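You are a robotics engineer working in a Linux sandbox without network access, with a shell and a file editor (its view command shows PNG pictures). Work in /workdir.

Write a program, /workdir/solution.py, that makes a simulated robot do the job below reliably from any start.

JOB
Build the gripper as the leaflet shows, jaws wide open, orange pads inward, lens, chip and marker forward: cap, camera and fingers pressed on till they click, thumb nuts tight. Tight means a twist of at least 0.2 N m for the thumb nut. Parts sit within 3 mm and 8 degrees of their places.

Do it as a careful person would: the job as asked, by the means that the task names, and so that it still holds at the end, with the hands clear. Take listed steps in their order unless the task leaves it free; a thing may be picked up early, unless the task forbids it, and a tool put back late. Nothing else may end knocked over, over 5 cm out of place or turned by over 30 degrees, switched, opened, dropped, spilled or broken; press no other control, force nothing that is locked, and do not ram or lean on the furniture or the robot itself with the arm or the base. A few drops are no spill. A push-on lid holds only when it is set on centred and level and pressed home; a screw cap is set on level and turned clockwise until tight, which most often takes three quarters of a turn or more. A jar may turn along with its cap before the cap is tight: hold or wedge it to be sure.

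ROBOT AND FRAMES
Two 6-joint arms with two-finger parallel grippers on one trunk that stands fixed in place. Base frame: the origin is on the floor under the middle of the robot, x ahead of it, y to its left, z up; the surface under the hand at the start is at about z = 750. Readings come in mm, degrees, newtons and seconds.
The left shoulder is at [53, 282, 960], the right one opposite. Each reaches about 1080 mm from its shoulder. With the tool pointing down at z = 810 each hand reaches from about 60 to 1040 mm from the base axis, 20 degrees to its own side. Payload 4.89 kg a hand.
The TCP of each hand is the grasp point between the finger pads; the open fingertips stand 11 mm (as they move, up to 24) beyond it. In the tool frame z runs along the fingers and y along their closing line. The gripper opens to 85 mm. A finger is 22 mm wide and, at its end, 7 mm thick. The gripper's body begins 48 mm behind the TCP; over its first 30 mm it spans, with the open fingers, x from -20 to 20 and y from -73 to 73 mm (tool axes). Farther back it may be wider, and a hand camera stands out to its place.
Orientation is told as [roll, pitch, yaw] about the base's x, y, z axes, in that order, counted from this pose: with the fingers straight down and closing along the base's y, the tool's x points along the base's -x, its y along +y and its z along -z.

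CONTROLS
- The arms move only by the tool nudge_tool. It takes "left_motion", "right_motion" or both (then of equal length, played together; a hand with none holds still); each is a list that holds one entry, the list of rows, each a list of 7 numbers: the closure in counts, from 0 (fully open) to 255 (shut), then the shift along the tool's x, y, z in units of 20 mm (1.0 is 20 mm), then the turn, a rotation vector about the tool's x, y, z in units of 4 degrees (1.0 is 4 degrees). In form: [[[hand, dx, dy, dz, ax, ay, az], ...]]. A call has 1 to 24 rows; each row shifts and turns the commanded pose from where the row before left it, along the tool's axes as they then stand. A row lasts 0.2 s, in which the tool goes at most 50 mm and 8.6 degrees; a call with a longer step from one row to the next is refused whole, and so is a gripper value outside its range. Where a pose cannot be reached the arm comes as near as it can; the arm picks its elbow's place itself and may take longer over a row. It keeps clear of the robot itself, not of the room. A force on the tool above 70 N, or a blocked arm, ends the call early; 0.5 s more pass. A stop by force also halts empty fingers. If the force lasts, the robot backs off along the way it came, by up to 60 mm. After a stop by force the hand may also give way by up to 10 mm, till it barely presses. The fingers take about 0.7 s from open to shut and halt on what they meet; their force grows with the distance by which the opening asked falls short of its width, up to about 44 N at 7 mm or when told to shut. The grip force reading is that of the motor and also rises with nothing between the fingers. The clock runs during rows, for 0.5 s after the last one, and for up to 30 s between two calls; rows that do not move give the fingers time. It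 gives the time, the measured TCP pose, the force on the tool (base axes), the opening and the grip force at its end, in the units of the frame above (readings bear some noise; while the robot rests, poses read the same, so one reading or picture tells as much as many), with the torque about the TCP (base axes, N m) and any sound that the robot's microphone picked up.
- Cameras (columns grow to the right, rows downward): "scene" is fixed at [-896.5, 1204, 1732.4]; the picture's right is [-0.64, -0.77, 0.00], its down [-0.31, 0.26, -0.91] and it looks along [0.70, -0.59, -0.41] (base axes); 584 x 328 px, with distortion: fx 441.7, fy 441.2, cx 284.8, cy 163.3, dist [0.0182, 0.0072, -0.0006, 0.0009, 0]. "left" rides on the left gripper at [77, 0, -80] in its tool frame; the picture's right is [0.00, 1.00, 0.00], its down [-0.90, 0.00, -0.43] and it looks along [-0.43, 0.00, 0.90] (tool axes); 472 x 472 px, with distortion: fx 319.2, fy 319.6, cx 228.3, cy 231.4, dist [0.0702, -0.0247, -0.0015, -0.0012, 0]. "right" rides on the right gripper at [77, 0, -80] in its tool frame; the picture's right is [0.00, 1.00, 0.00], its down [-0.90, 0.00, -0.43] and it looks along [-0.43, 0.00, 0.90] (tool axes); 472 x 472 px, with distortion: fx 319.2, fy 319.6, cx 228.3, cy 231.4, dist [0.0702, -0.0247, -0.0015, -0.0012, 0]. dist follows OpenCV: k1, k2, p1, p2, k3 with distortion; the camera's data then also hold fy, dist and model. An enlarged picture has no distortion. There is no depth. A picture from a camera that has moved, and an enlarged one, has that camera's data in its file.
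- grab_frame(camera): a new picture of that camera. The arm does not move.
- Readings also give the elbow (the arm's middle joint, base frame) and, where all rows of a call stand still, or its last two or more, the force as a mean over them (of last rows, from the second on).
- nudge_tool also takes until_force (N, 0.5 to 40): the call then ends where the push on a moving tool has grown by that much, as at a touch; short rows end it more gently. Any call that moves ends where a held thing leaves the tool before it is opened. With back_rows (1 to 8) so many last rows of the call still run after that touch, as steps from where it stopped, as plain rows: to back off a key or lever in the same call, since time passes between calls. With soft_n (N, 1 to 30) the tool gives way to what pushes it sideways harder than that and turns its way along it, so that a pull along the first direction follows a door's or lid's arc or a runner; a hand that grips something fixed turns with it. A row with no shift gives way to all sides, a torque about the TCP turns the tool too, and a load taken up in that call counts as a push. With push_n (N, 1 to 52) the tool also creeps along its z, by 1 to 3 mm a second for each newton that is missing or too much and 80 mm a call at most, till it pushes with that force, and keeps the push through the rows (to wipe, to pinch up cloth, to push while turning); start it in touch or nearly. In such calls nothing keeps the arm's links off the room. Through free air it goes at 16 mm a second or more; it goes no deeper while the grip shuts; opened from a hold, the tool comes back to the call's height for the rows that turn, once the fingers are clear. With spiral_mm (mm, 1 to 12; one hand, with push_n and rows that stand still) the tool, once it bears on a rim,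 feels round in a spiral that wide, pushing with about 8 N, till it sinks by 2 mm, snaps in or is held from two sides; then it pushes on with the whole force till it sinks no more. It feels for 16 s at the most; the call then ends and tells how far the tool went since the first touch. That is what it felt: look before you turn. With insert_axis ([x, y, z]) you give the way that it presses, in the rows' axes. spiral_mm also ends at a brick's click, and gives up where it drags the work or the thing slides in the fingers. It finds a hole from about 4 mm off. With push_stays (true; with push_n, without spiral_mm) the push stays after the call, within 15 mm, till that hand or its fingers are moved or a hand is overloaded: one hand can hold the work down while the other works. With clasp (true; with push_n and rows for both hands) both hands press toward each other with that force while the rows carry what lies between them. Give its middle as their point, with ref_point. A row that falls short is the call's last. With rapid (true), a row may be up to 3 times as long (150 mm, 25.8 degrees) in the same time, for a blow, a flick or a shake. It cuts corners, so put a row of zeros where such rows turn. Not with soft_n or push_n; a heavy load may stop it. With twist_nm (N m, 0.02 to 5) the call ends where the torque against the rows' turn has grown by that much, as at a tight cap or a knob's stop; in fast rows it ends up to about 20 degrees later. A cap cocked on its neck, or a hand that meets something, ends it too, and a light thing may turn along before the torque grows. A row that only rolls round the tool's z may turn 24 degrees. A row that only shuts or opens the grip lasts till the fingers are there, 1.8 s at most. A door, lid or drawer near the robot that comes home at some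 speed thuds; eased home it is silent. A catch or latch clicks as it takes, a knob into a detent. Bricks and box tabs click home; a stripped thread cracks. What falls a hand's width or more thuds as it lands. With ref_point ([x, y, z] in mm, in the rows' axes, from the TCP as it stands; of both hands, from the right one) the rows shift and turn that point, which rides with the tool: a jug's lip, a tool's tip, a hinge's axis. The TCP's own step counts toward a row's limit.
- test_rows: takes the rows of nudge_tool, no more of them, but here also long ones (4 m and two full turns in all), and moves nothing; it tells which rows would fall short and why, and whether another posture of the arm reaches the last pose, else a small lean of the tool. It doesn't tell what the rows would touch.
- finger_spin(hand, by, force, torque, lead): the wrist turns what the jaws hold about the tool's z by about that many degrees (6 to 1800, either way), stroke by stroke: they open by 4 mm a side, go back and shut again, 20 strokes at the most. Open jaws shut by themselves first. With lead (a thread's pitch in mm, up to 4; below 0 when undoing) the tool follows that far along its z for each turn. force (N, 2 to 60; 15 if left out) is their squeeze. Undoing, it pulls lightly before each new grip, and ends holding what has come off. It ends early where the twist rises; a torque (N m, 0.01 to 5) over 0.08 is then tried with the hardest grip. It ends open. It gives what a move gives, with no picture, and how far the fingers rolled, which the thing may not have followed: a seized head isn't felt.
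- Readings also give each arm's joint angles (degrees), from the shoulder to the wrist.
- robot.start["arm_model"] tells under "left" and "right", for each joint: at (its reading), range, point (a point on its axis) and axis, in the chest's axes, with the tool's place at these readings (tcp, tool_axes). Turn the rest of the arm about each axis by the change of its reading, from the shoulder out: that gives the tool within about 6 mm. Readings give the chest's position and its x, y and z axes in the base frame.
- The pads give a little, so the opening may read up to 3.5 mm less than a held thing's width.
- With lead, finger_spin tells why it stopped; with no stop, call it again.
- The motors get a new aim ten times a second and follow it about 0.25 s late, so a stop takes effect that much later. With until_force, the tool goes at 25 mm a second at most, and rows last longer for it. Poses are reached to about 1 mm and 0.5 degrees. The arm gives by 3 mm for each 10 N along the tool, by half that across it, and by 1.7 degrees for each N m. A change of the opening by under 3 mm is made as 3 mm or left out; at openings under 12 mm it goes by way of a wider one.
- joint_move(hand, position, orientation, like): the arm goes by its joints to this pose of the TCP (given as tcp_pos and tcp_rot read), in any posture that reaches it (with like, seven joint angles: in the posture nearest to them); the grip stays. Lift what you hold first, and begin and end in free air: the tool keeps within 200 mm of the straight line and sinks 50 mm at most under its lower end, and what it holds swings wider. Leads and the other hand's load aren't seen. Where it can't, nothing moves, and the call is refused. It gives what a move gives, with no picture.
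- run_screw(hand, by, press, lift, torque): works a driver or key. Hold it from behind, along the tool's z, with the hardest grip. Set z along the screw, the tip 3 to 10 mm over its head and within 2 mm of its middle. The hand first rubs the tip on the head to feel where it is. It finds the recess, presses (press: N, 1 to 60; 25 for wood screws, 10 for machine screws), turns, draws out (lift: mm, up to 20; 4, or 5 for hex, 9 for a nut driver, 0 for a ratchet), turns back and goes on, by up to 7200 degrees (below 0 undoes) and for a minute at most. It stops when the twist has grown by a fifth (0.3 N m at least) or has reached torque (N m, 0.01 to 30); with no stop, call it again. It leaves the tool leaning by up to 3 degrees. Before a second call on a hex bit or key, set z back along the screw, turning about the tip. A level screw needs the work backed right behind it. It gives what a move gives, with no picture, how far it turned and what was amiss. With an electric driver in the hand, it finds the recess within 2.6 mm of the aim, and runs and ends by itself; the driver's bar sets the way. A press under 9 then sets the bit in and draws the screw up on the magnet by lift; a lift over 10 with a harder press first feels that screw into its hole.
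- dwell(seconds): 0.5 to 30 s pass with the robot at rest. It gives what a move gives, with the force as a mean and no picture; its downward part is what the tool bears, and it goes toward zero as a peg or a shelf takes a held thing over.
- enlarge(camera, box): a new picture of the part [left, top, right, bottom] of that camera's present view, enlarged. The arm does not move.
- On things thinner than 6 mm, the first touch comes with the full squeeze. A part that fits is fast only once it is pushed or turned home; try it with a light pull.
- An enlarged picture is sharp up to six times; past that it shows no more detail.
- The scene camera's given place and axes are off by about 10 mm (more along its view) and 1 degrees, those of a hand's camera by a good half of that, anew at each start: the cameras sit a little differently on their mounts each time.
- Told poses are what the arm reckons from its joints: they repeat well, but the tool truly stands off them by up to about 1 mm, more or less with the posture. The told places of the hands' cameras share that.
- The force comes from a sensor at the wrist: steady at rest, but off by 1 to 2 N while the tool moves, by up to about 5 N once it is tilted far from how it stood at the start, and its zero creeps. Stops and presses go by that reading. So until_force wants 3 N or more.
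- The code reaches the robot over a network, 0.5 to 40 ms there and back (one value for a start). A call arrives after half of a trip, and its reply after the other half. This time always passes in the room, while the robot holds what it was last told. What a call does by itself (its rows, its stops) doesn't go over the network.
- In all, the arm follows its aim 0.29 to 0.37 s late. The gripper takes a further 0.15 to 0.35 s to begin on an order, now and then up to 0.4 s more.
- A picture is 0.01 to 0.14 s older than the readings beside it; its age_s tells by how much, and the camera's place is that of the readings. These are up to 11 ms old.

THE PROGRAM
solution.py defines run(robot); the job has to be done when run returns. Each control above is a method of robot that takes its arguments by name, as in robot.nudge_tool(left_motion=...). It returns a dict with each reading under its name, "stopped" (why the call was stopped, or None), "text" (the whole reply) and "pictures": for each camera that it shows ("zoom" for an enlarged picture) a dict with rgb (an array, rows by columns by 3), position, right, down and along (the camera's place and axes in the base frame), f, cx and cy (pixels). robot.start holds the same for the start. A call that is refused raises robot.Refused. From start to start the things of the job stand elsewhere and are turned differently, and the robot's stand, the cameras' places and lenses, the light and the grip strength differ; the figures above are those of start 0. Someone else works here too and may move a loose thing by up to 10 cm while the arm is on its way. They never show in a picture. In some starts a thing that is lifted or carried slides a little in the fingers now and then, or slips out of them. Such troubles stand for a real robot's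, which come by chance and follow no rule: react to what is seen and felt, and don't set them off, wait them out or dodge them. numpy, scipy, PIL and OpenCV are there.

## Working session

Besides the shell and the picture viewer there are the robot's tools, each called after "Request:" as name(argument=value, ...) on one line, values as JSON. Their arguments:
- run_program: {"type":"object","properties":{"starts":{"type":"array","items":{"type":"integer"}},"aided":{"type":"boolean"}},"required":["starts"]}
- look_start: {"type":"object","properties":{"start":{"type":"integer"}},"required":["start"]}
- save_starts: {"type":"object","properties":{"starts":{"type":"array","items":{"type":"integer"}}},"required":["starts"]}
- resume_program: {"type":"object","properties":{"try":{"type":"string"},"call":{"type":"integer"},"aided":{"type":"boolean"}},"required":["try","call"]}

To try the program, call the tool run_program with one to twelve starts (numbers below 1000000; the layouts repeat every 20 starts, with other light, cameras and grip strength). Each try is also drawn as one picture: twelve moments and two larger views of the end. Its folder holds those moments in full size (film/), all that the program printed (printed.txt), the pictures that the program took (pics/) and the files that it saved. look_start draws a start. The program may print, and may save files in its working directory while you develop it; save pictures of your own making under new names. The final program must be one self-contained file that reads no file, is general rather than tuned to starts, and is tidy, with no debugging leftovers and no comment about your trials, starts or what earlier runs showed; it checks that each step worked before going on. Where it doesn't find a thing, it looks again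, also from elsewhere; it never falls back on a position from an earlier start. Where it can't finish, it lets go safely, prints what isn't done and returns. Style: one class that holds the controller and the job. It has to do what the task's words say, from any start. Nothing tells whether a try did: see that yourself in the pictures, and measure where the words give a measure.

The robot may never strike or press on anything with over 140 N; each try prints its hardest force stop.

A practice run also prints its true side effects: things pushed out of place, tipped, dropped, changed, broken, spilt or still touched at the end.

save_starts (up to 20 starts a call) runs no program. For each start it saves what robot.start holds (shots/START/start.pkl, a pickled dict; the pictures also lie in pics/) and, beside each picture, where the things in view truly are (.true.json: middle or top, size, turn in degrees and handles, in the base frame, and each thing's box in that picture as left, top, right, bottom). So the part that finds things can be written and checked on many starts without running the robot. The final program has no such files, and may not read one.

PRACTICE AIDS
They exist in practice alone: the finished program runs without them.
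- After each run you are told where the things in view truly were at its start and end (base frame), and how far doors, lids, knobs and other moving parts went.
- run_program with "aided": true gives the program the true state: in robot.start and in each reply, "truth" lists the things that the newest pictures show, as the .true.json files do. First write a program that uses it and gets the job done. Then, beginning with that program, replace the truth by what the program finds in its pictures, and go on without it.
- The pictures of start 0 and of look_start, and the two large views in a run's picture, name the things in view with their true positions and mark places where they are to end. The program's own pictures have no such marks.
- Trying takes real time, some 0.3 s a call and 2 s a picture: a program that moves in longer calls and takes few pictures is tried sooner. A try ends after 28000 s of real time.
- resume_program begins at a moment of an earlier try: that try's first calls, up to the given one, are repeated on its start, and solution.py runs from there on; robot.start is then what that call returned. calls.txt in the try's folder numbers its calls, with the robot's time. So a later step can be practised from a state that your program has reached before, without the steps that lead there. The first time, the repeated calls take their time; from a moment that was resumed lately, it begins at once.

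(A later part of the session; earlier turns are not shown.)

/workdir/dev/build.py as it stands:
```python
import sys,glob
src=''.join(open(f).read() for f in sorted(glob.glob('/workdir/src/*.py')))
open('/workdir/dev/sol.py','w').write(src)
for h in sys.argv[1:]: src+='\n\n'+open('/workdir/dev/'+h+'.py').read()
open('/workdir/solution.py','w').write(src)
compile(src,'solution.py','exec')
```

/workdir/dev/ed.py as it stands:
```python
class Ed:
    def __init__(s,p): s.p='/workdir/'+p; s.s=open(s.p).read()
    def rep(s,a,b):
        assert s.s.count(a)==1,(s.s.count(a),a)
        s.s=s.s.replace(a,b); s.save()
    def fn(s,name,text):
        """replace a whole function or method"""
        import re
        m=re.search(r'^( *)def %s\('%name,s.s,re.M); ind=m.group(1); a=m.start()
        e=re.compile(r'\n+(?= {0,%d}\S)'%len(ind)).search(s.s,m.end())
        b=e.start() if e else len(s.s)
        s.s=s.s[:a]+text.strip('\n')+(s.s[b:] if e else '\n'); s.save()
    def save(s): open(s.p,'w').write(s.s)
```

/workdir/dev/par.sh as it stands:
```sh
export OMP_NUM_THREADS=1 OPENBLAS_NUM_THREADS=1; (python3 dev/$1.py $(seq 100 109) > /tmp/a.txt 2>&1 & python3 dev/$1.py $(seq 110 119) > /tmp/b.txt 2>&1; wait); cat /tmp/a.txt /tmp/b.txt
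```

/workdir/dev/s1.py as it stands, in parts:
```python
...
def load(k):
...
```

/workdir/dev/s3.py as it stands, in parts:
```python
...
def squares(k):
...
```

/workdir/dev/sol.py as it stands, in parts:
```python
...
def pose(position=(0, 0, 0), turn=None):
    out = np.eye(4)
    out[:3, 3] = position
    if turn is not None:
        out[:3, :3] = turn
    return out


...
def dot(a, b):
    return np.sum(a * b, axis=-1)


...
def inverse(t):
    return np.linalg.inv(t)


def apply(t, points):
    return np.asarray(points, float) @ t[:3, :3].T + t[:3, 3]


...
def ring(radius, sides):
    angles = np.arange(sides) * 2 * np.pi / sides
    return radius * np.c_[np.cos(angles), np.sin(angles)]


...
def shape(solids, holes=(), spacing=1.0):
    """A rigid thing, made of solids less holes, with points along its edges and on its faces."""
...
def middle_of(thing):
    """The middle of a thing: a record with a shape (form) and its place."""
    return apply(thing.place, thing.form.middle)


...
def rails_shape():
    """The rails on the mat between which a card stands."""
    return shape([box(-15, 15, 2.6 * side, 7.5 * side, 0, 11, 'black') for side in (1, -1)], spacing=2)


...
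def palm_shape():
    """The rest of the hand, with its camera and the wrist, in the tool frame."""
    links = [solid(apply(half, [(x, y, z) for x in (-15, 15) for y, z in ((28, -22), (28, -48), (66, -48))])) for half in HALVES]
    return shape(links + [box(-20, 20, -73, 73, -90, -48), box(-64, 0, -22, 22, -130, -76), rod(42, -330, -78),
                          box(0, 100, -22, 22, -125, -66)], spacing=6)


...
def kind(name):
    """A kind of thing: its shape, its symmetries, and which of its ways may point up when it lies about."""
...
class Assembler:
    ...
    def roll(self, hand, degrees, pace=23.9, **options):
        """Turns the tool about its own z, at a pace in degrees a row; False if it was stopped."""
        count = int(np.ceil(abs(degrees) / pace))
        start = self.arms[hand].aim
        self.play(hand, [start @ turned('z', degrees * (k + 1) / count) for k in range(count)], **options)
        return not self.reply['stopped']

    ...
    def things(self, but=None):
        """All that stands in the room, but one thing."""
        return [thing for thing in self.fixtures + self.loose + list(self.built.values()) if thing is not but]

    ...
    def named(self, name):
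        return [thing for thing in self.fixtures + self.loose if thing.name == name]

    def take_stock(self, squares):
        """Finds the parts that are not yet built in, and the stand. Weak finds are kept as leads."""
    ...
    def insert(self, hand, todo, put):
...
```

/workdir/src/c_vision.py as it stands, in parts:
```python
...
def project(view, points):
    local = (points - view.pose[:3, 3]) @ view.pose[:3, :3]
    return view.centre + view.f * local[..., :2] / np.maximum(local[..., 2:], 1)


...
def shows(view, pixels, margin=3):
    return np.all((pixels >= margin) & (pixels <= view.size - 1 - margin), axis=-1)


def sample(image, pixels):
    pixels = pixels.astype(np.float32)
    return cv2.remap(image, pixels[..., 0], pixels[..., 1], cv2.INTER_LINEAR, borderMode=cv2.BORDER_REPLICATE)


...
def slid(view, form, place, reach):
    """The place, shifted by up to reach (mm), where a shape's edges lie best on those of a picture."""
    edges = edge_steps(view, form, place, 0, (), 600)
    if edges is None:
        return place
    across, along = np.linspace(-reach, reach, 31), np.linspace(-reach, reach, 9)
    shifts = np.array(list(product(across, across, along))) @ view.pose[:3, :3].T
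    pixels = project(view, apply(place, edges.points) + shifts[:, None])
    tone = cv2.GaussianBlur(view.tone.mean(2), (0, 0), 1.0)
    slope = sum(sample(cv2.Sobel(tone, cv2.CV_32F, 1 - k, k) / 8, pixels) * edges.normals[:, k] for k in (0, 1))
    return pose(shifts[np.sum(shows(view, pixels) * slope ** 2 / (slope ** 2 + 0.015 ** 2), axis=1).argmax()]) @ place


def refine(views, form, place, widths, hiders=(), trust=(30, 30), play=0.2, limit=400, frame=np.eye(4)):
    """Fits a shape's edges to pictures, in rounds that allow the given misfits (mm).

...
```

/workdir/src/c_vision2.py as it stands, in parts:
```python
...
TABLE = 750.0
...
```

View /workdir/pics/a.png

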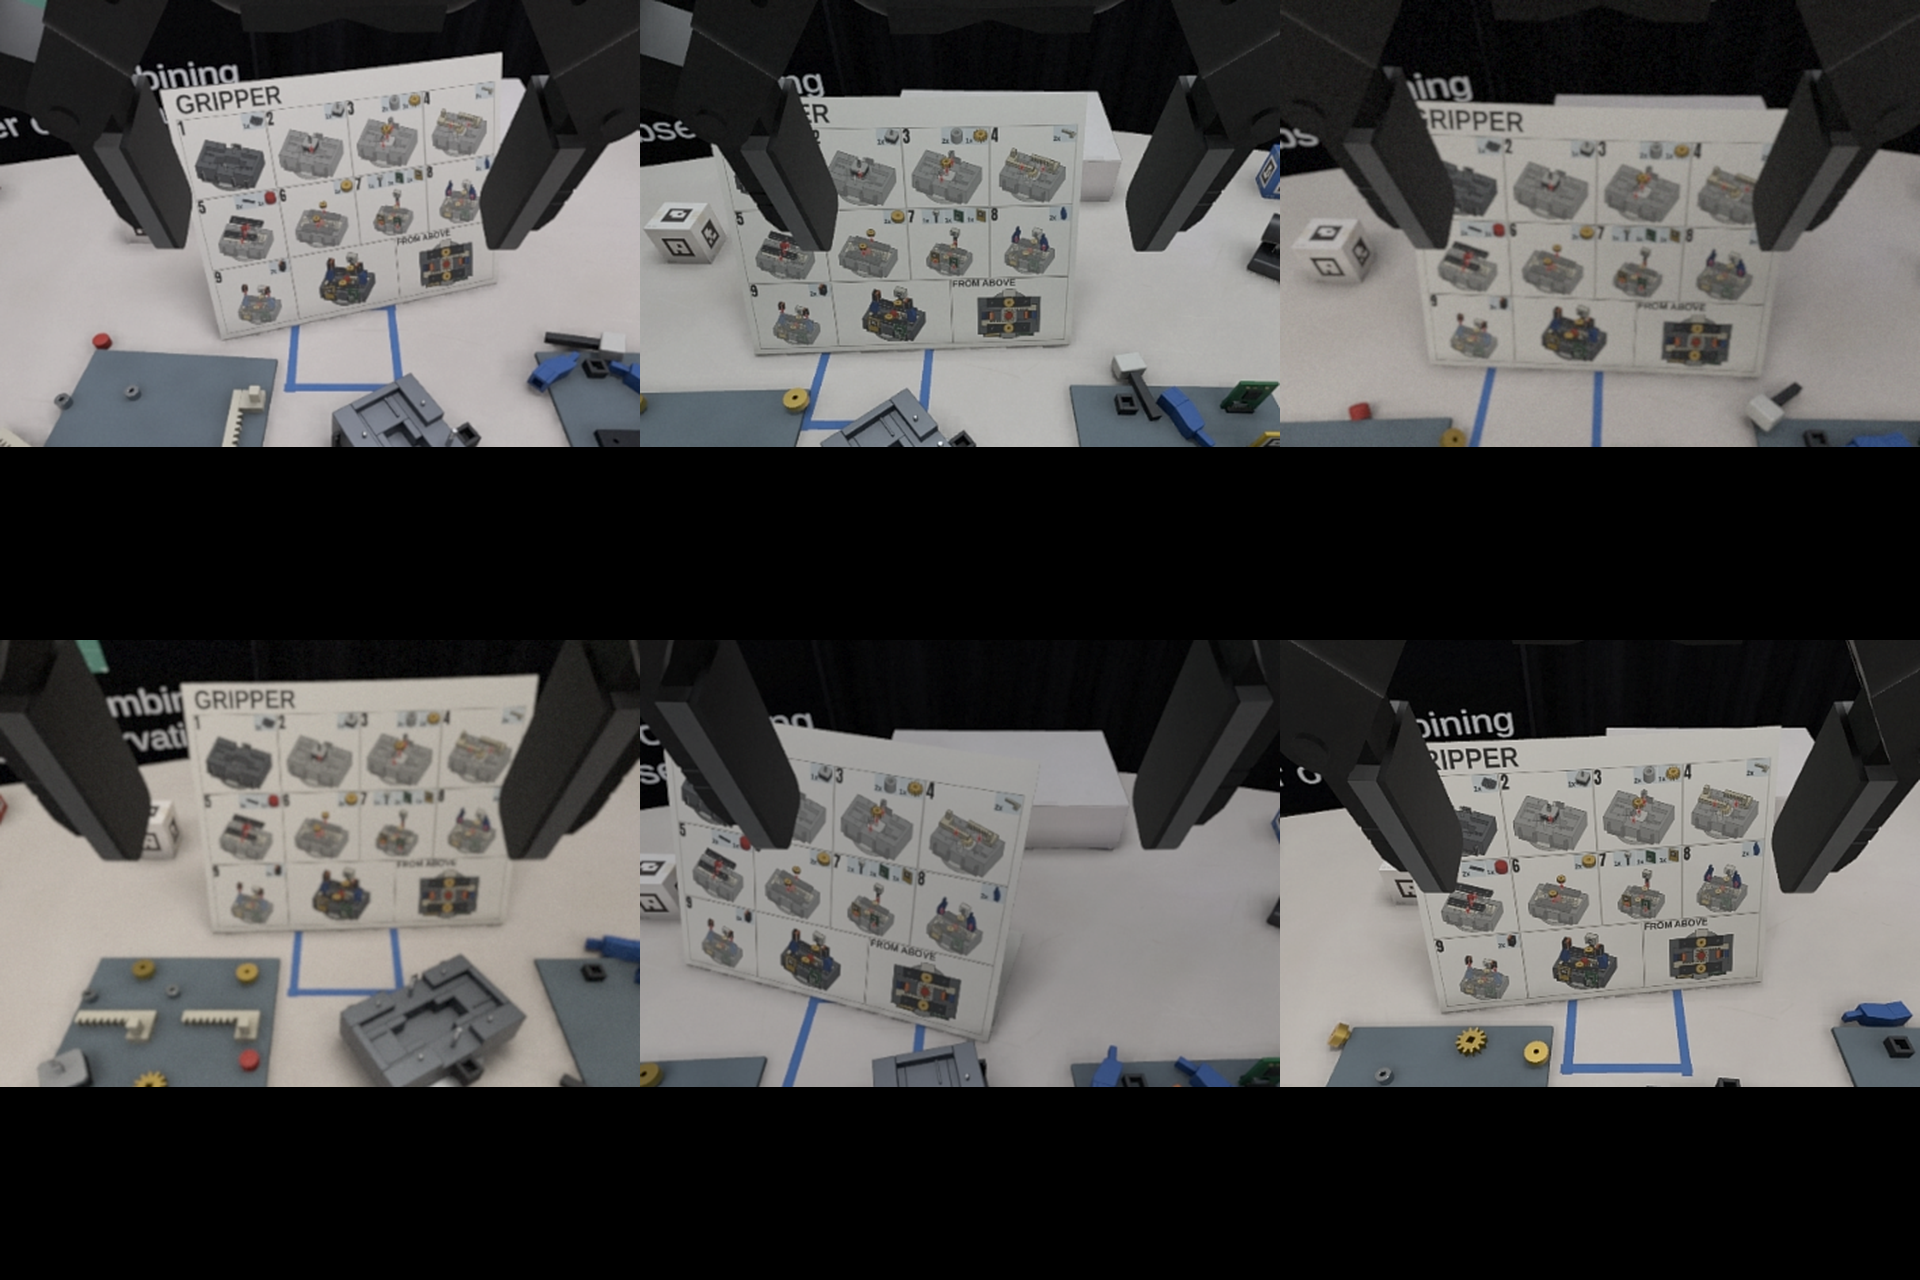

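```bash
cd /workdir && cat > dev/st1.py <<'E'
from s3 import *
import os,warnings
def stock(k):
    A,S=squares(k); f=f'/tmp/stock{k}.pkl'
    if not os.path.exists(f):
        A.take_stock(S); pickle.dump([[(g.name,g.place,getattr(g,'merit',1)) for g in G] for G in (A.fixtures,A.loose,A.leads)],open(f,'wb'))
    A.fixtures,A.loose,A.leads=[[Record(name=n,form=rails_shape() if n=='rails' else kind(n).form,place=p,merit=m) for n,p,m in G] for G in pickle.load(open(f,'rb'))]
    return A,S
if __name__=='__main__':
    for k in map(int,sys.argv[1:]): stock(k); print(k,end=' ')
E
time bash dev/par.sh st1
```

```text
100 101 102 103 104 105 106 107 108 109 110 111 112 113 114 115 116 117 118 119 
real	4m12.021s
user	8m13.663s
sys	0m5.423s
```

```bash
cd /workdir && cat >> src/c_vision2.py <<'E'

def strays(views, things, mats):
    """The points on the table and the mats where something small stands up that is none of the things, the plainest first.

    Edges that all pictures show at the same spot of the floor are flat, such as lettering and tape.
    """
    floor = np.stack(np.meshgrid(np.arange(330.0, 950), np.arange(-650.0, 650), TABLE), axis=-1)[:, :, 0]
    for mat in mats:
        floor[np.abs(apply(inverse(mat.place), floor)[..., :2]).max(-1) < 120, 2] += 8
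    maps = []
    for view in views:
        known = np.zeros(view.tone.shape[:2], np.uint8)
        scale = view.f / (view.pose[2, 3] - TABLE)
        for thing in things + view.hiders + [Record(form=palm_shape(), place=view.tool @ pose((0, 0, 0)))][:0]:
            cv2.fillConvexPoly(known, cv2.convexHull(np.int32(project(view, apply(thing.place, thing.form.corners)))), 1)
        for mat in mats:
            for z in 0, 4, 8:
                cv2.polylines(known, [np.int32(project(view, apply(mat.place, np.c_[ring(120 * 2 ** 0.5, 8)[1::2], np.full(4, z)])))], True, 1)
        known = cv2.dilate(known, np.ones((int(5 * scale) | 1,) * 2, np.uint8))
        pixels = project(view, floor)
        tone = cv2.GaussianBlur(sample(view.tone, pixels), (0, 0), np.sqrt(max(0.1, 2.5 - 0.8 / scale ** 2)))
        power = sum(dot(slope, slope) for slope in (cv2.Sobel(tone, cv2.CV_32F, k, 1 - k) / 8 for k in (0, 1)))
        maps.append(np.where(shows(view, pixels) & (sample(known, pixels) == 0), 1 + 254 * power / (power + 0.04 ** 2), 0).astype(np.uint8))
    maps = np.array(maps)
    flat = np.min([np.where(layer > 0, cv2.dilate(layer, np.ones((3, 3), np.uint8)), 255) for layer in maps], axis=0)
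    raised = sum(cv2.subtract(layer, flat).astype(np.float32) for layer in maps) / np.maximum((maps > 0).sum(0), 1).astype(np.float32) / 255
    blobs = cv2.GaussianBlur(raised, (0, 0), 5) - 1.5 * cv2.GaussianBlur(raised, (0, 0), 15)
    peaks = (blobs == cv2.dilate(blobs, np.ones((25, 25), np.uint8))) & (blobs > 0.01)
    strays.debug = raised, flat, blobs, np.sort(-blobs[peaks])
    return floor[peaks][np.argsort(-blobs[peaks])]
E
python3 - <<'E'
import sys; sys.path.insert(0,'dev')
from ed import Ed
e=Ed('src/c_vision.py')
e.rep("""    shifts = np.array(list(product(across, across, along))) @ view.pose[:3, :3].T
    pixels = project(view, apply(place, edges.points) + shifts[:, None])
    tone = cv2.GaussianBlur(view.tone.mean(2), (0, 0), 1.0)
    slope = sum(sample(cv2.Sobel(tone, cv2.CV_32F, 1 - k, k) / 8, pixels) * edges.normals[:, k] for k in (0, 1))
    return pose(shifts[np.sum(shows(view, pixels) * slope ** 2 / (slope ** 2 + 0.015 ** 2), axis=1).argmax()]) @ place
""","""    shifts = np.array(list(product(across, across, along))) @ view.pose[:3, :3].T
    tone = cv2.GaussianBlur(view.tone.mean(2), (0, 0), 1.0)
    slopes, scores = np.dstack([cv2.Sobel(tone, cv2.CV_32F, 1 - k, k) / 8 for k in (0, 1)]), []
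    for some in np.array_split(shifts, 31):
        pixels = project(view, apply(place, edges.points) + some[:, None])
        power = dot(sample(slopes, pixels), edges.normals) ** 2
        scores.extend(np.sum(shows(view, pixels) * power / (power + 0.015 ** 2), axis=1))
    return pose(shifts[np.argmax(scores)]) @ place
""")
E
python3 dev/build.py; cat > dev/t1.py <<'E'
from st1 import *
ims=[]
for k,p in (102,(514,289,758)),(108,(469,286,758)),(116,(620,413,758)),(118,(549,321,758)):
    A,S=stock(k); views=[v for s in S for v in(s.wide,s.sharp)]; t=time.time()
    P=strays(views,[t for t in A.things() if t.name!='mat' and getattr(t,'merit',1)>.35],A.named('mat')); raised,flat,blobs,sc=strays.debug
    d=np.linalg.norm((P-p)[:,:2],axis=1); print(k,len(P),'rank',d.argmin(),d.min(),-sc[d.argmin()],-sc[:8]*100,time.time()-t)
    im=np.dstack([raised*500,raised*500,flat*.5]).clip(0,255).astype(np.uint8).copy()
    for i,q in enumerate(P[:12]): cv2.circle(im,(int(q[0]-330),int(q[1]+650)),18,(255,0,0),2); cv2.putText(im,str(i),(int(q[0]-310),int(q[1]+650)),0,1,(255,0,0),2)
    ims.append(im)
Image=__import__('PIL.Image').Image; Image.fromarray(np.hstack(ims)).resize((1600,839)).save('pics/a.png')
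E
python3 dev/t1.py
```

```text
102 181 rank 60 5.385164807134504 0.044054605 [24.09 22.45 17.93 15.66 14.73 14.7  14.67 13.64] 1.7531094551086426
108 182 rank 129 15.297058540778355 0.019089662 [21.83 19.92 19.27 17.51 16.26 16.13 15.   14.82] 1.5590121746063232
116 185 rank 46 4.242640687119285 0.060938373 [21.03 19.87 16.3  15.49 14.66 14.62 12.92 12.58] 1.4896929264068604
118 143 rank 90 5.0 0.021412678 [18.09 15.98 15.69 13.34 12.76 11.54 10.74 10.01] 1.7805261611938477
```

View /workdir/pics/a.png

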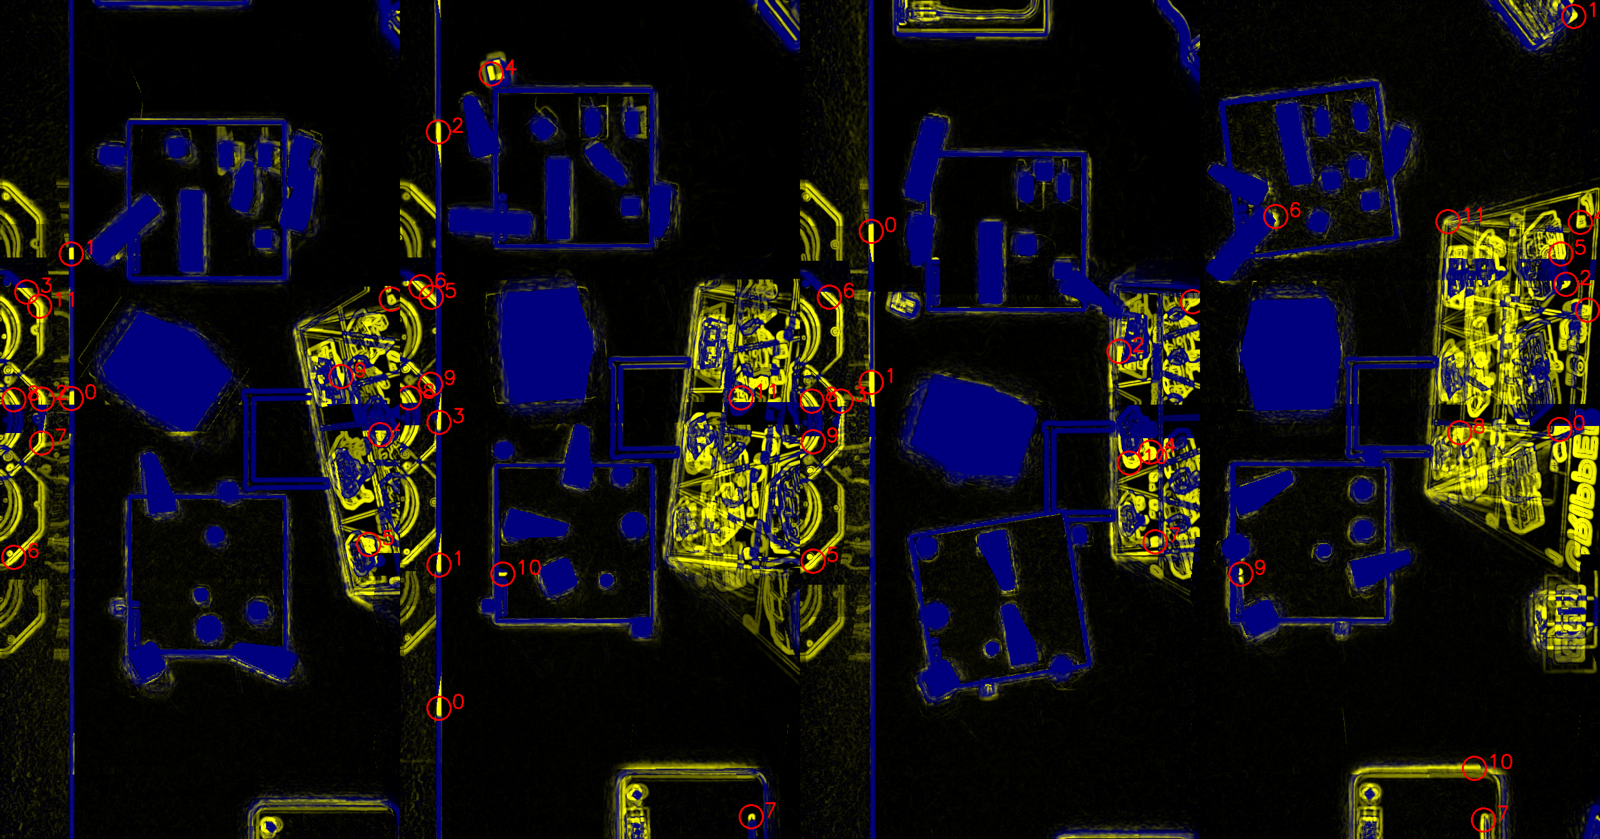

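```bash
cd /workdir && python3 - <<'E'
import sys; sys.path.insert(0,'dev')
from ed import Ed
e=Ed('src/c_vision2.py')
e.fn('strays','''
def outlines(view, things, mats, margin):
    """A mask over the things in a picture and along the rims of the mats, wider than these by a margin in pixels."""
    mask = np.zeros(view.tone.shape[:2], np.uint8)
    for thing in things + view.hiders:
        cv2.fillConvexPoly(mask, cv2.convexHull(np.int32(project(view, apply(thing.place, thing.form.corners)))), 1)
    for mat, z in product(mats, (0, 4, 8)):
        rim = np.c_[ring(120 * 2 ** 0.5, 8)[1::2], np.full(4, z)]
        cv2.polylines(mask, [np.int32(project(view, apply(mat.place, rim)))], True, 1)
    return cv2.dilate(mask, np.ones((int(2 * margin) | 1,) * 2, np.uint8))


def strays(views, things, mats):
    """The spots on the table and the mats where something small stands up that is none of the things, with scores.

    Edges that all pictures show at the same spot of the floor are flat, as those of lettering and tape are.
    """
    floor = np.stack(np.meshgrid(np.arange(330.0, 950), np.arange(-650.0, 650), TABLE), axis=-1)[:, :, 0]
    for mat in mats:
        floor[np.abs(apply(inverse(mat.place), floor)[..., :2]).max(-1) < 120, 2] += 8
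    maps = []
    for view in views:
        scale, pixels = view.f / (view.pose[2, 3] - TABLE), project(view, floor)
        tone = cv2.GaussianBlur(sample(view.tone, pixels), (0, 0), np.sqrt(max(0.1, 2.5 - 0.8 / scale ** 2)))
        power = sum(dot(slope, slope) for slope in (cv2.Sobel(tone, cv2.CV_32F, k, 1 - k) / 8 for k in (0, 1)))
        unknown = shows(view, pixels) & (sample(outlines(view, things, mats, 2.5 * scale), pixels) == 0)
        maps.append(np.uint8(unknown * (1 + 254 * power / (power + 0.04 ** 2))))
    flat = np.min([np.where(layer > 0, cv2.dilate(layer, np.ones((3, 3), np.uint8)), 255) for layer in maps], axis=0)
    raised = np.float32(sum(cv2.subtract(layer, flat) / 255 for layer in maps) / np.maximum(2, sum(1 * (layer > 0) for layer in maps)))
    lone = cv2.GaussianBlur(raised, (0, 0), 5) / (0.02 + 2 * cv2.GaussianBlur(raised, (0, 0), 25))
    peaks = (lone == cv2.dilate(lone, np.ones((31, 31), np.uint8))) & (lone > 0.8)
    return list(zip(floor[peaks], lone[peaks]))
''')
E
python3 dev/build.py; cat > dev/st2.py <<'E'
from st1 import *
for k in map(int,sys.argv[1:]):
    A,S=stock(k); views=[v for s in S for v in(s.wide,s.sharp)]; mats=A.named('mat'); out=''
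    known=[t for t in A.things() if t.name!='mat' and getattr(t,'merit',1)>.35]
    hide=[t for t in known if t.name in('roller','cap','tip','tile')]; known=[t for t in known if not any(t is h for h in hide)]
    P=strays(views,known,mats)
    P=sorted([(p,s/(1+(max(0,min(np.abs(apply(inverse(m.place),p)[:2]).max() for m in mats)-150)/150)**2)) for p,s in P],key=lambda x:-x[1])
    T=[(o['kind'],np.array(o['centre'])) for o in TR[k] if o['kind']]+[(t.name,middle_of(t)) for t in hide]
    for p,s in P[:11]:
        n,c=min(T,key=lambda t:np.linalg.norm((t[1]-p)[:2])); d=np.linalg.norm((c-p)[:2])
        out+=' %s%.1f'%('%s(%d)'%(n[:3],d) if d<22 else '-',s)
    print(k,len(P),out)
E
bash dev/par.sh st2
```

```text
100 133  rol(10)2.5 cap(8)2.2 -2.0 tip(4)1.8 -1.6 rol(13)1.6 -1.6 -1.5 -1.4 -1.4 -1.4
101 160  -2.9 cap(12)2.5 -2.4 -2.1 rol(14)1.9 -1.9 -1.8 rol(11)1.7 -1.6 -1.6 -1.5
102 128  cap(3)2.5 -2.5 -2.5 tip(2)1.9 -1.8 -1.6 -1.5 -1.5 til(20)1.5 -1.5 rol(4)1.5
103 152  -2.1 -2.1 -2.0 cap(5)2.0 -2.0 pin(21)1.9 -1.8 -1.8 -1.8 -1.8 -1.7
104 145  cap(0)2.4 nut(19)2.1 -2.1 -1.9 -1.6 cov(21)1.5 -1.5 rol(12)1.5 -1.5 -1.5 -1.4
105 150  -2.3 -2.1 -2.1 -2.0 -1.8 -1.8 -1.7 -1.6 -1.6 cap(21)1.6 rol(13)1.6
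106 145  -3.1 -2.4 -2.4 -2.1 cap(6)2.0 -2.0 -1.9 -1.9 -1.8 tip(18)1.7 -1.7
107 147  -2.0 nut(19)1.9 -1.7 -1.7 -1.7 cap(7)1.7 -1.6 -1.5 -1.5 rol(12)1.5 tip(19)1.5
108 142  -2.4 cap(7)2.4 -2.3 tip(12)2.1 -1.9 -1.8 -1.8 rol(10)1.7 -1.7 -1.5 -1.5
109 133  cap(3)2.4 -1.8 rol(12)1.7 -1.7 -1.5 -1.4 -1.4 -1.4 -1.3 -1.3 -1.3
110 150  cap(6)2.5 tip(20)2.2 -2.1 -2.1 -2.0 -1.9 -1.9 rol(3)1.9 -1.6 -1.6 -1.5
111 158  cap(1)2.5 rol(10)1.9 -1.9 rol(3)1.9 tip(17)1.7 tip(6)1.7 til(21)1.6 -1.5 tip(12)1.3 -1.3 -1.3
112 142  cap(5)2.5 -2.3 -2.1 tip(8)1.9 -1.7 tip(6)1.7 -1.6 -1.5 -1.5 -1.4 -1.4
113 162  -2.6 cap(5)2.4 -2.1 -2.1 nut(20)1.9 rol(13)1.8 -1.7 -1.7 -1.6 -1.5 tip(16)1.5
114 127  -2.9 -2.6 -2.5 -2.0 -2.0 cap(12)1.9 -1.8 -1.8 -1.7 -1.7 -1.6
115 160  -2.2 -2.2 -2.1 til(21)1.8 cap(13)1.8 -1.7 -1.6 -1.6 -1.5 -1.5 -1.5
116 157  -2.3 -2.0 -1.8 -1.7 tip(17)1.6 -1.6 rol(4)1.5 -1.5 -1.5 -1.4 -1.4
117 137  -2.9 cap(1)2.7 -2.1 -2.1 -2.1 -2.0 -2.0 -2.0 -1.9 -1.8 rol(9)1.8
118 120  cap(2)2.4 -1.9 -1.8 rol(14)1.6 -1.5 -1.5 -1.4 -1.4 -1.4 rol(15)1.3 tip(6)1.3
119 131  -1.9 -1.7 -1.6 tip(12)1.6 -1.5 rol(10)1.5 rol(13)1.5 -1.4 -1.4 -1.4 -1.4
```

```bash
cd /workdir && python3 - <<'E'
import sys; sys.path.insert(0,'dev')
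from ed import Ed
e=Ed('src/c_vision2.py')
e.rep("    lone = cv2.G","    strays.debug = raised, maps\n    lone = cv2.G")
E
python3 dev/build.py; cat > dev/t1.py <<'E'
from st1 import *
ims=[]
for k in 103,106,114,118:
    A,S=stock(k); views=[v for s in S for v in(s.wide,s.sharp)]; mats=A.named('mat')
    known=[t for t in A.things() if t.name!='mat' and getattr(t,'merit',1)>.35]
    hide=[t for t in known if t.name in('roller','cap','tip','tile')]; known=[t for t in known if not any(t is h for h in hide)]
    P=strays(views,known,mats); raised,maps=strays.debug; maps=np.array(maps)
    P=sorted([(p,s/(1+(max(0,min(np.abs(apply(inverse(m.place),p)[:2]).max() for m in mats)-150)/150)**2)) for p,s in P],key=lambda x:-x[1])
    busy=maps.sum(0)/np.maximum(2,(maps>0).sum(0))
    im=np.dstack([raised*700,raised*700,busy*1.5]).clip(0,255).astype(np.uint8).copy()
    for i,(q,s) in enumerate(P[:8]): cv2.circle(im,(int(q[0]-330),int(q[1]+650)),22,(255,0,0),1)
    ims.append(im[80:-120,:540])
Image=__import__('PIL.Image').Image; Image.fromarray(np.hstack(ims)).resize((1728,880)).save('pics/a.png')
E
python3 dev/t1.py
```

```text
(no output)
```

View /workdir/pics/a.png

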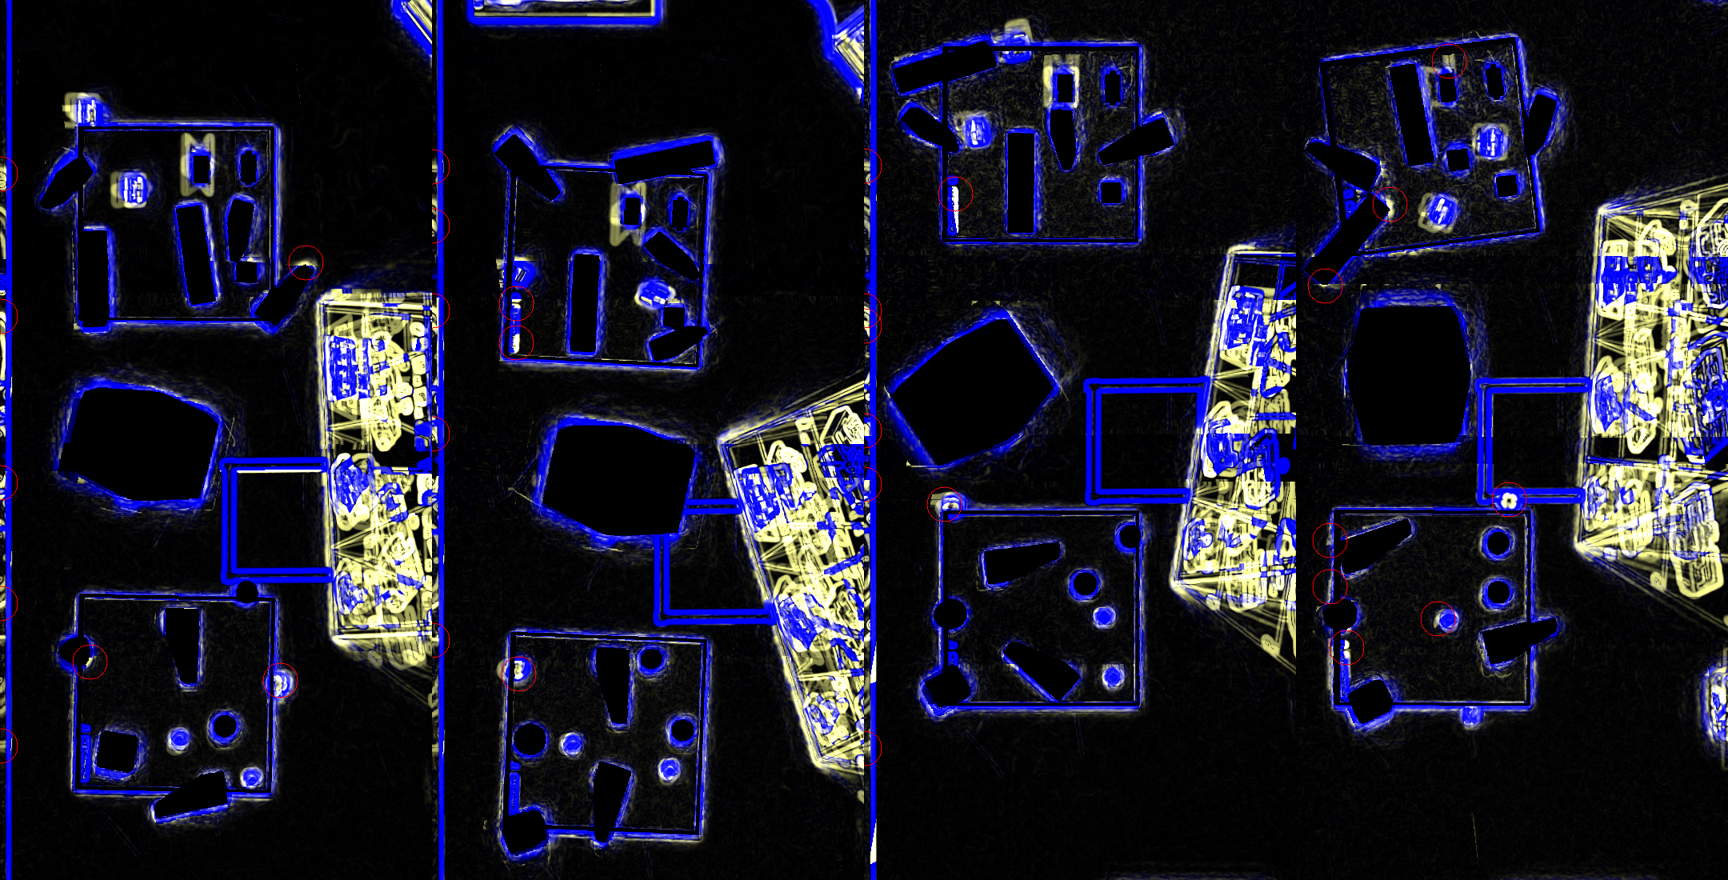

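```bash
cd /workdir && python3 - <<'E'
import sys; sys.path.insert(0,'dev')
from ed import Ed
e=Ed('src/c_vision2.py')
e.fn('strays','''
def strays(views, things, mats):
    """The spots on the table and the mats where the pictures show something small that is none of the things, with scores."""
    floor = np.stack(np.meshgrid(np.arange(330.0, 950), np.arange(-650.0, 650), TABLE + 8), axis=-1)[:, :, 0]
    edges, seen = np.zeros((2, *floor.shape[:2]), np.float32)
    for view in views:
        scale, pixels = view.f / (view.pose[2, 3] - TABLE), project(view, floor)
        tone = cv2.GaussianBlur(sample(view.tone, pixels), (0, 0), np.sqrt(max(0.1, 2.5 - 0.8 / scale ** 2)))
        power = sum(dot(slope, slope) for slope in (cv2.Sobel(tone, cv2.CV_32F, k, 1 - k) / 8 for k in (0, 1)))
        unknown = shows(view, pixels) & (sample(outlines(view, things, mats, 2.5 * scale), pixels) == 0)
        edges += unknown * power / (power + 0.04 ** 2)
        seen += unknown
    busy = cv2.GaussianBlur(edges / np.maximum(seen, 2), (0, 0), 5)
    lone = busy - np.max([np.roll(busy, way, (0, 1)) + np.roll(busy, -way, (0, 1)) for way in ring(25, 24)[:12].astype(int)], axis=0) / 2
    peaks = (lone == cv2.dilate(lone, np.ones((31, 31), np.uint8))) & (lone > 0.1)
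    return list(zip(floor[peaks], lone[peaks]))
''')
E
python3 dev/build.py; sed -i 's/%s%.1f/%s%.0f/; s/else .-.,s)/else "-",100*s)/' dev/st2.py; bash dev/par.sh st2
```

```text
100 100  rol(1)76 til(18)48 cap(10)46 rol(5)41 -41 tip(6)40 tip(13)40 tip(13)36 -35 -31 -30
101 141  rol(0)78 rol(2)56 tip(8)46 tip(11)38 -31 -30 -27 nut(17)27 cap(10)26 -26 -25
102 110  rol(1)74 cap(7)51 rol(3)49 tip(12)46 tip(4)43 nut(16)35 -31 car(21)30 -29 -28 -27
103 122  rol(1)77 rol(1)58 tip(5)47 cap(10)43 tip(13)38 -36 -32 nut(17)30 til(21)30 -28 -25
104 92  rol(1)75 rol(4)52 cap(7)44 tip(5)42 -40 tip(2)40 -35 -33 -33 -32 -32
105 114  rol(1)75 rol(3)49 tip(6)44 tip(9)43 cap(6)41 -34 -33 -29 -29 nut(16)28 -28
106 120  rol(1)75 rol(3)72 tip(7)53 cap(6)48 tip(8)43 -30 -29 -28 -28 -27 -27
107 113  rol(1)71 rol(1)68 cap(6)55 pin(11)44 tip(7)43 tip(8)43 -35 -31 -28 -27 -26
108 114  rol(1)77 tip(6)49 rol(1)45 cap(8)43 tip(15)40 -38 tip(19)31 -31 -31 -31 -29
109 91  rol(1)71 tip(5)43 cap(8)40 -35 -33 tip(12)33 tip(16)31 nut(15)31 -31 til(21)31 -30
110 103  rol(2)65 rol(1)57 cap(5)49 tip(18)41 tip(10)40 car(21)37 -33 nut(16)31 til(21)30 -29 -27
111 113  rol(1)69 cap(4)46 tip(3)45 rol(3)45 tip(15)36 tip(15)35 nut(20)34 -32 -31 -31 -29
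112 101  rol(2)57 rol(4)53 til(8)42 tip(18)40 tip(9)39 cap(7)38 car(21)33 -32 -32 nut(17)31 -30
113 122  rol(1)76 nut(1)62 tip(5)51 tip(8)46 cap(6)44 -40 -39 -38 nut(16)34 -34 -30
114 112  rol(3)75 rol(0)74 cap(8)46 tip(3)44 tip(15)35 nut(17)32 -32 -31 -31 tip(9)29 -28
115 115  rol(1)67 cap(4)57 rol(0)56 tip(9)37 tip(14)36 -34 -32 -30 -29 -27 -26
116 103  rol(1)66 rol(6)60 cap(6)48 -41 tip(11)39 tip(7)38 nut(19)36 tip(14)35 til(21)31 -30 -30
117 113  rol(1)68 rol(1)50 tip(5)49 tip(7)43 -34 -32 cap(13)32 -32 -26 -25 -25
118 105  rol(1)75 rol(3)56 tip(3)48 tip(4)46 -41 nut(17)29 -29 -26 -25 -22 -21
119 97  rol(1)76 cap(5)57 rol(2)56 tip(7)49 -35 -35 tip(11)33 -30 -29 -29 -27
```

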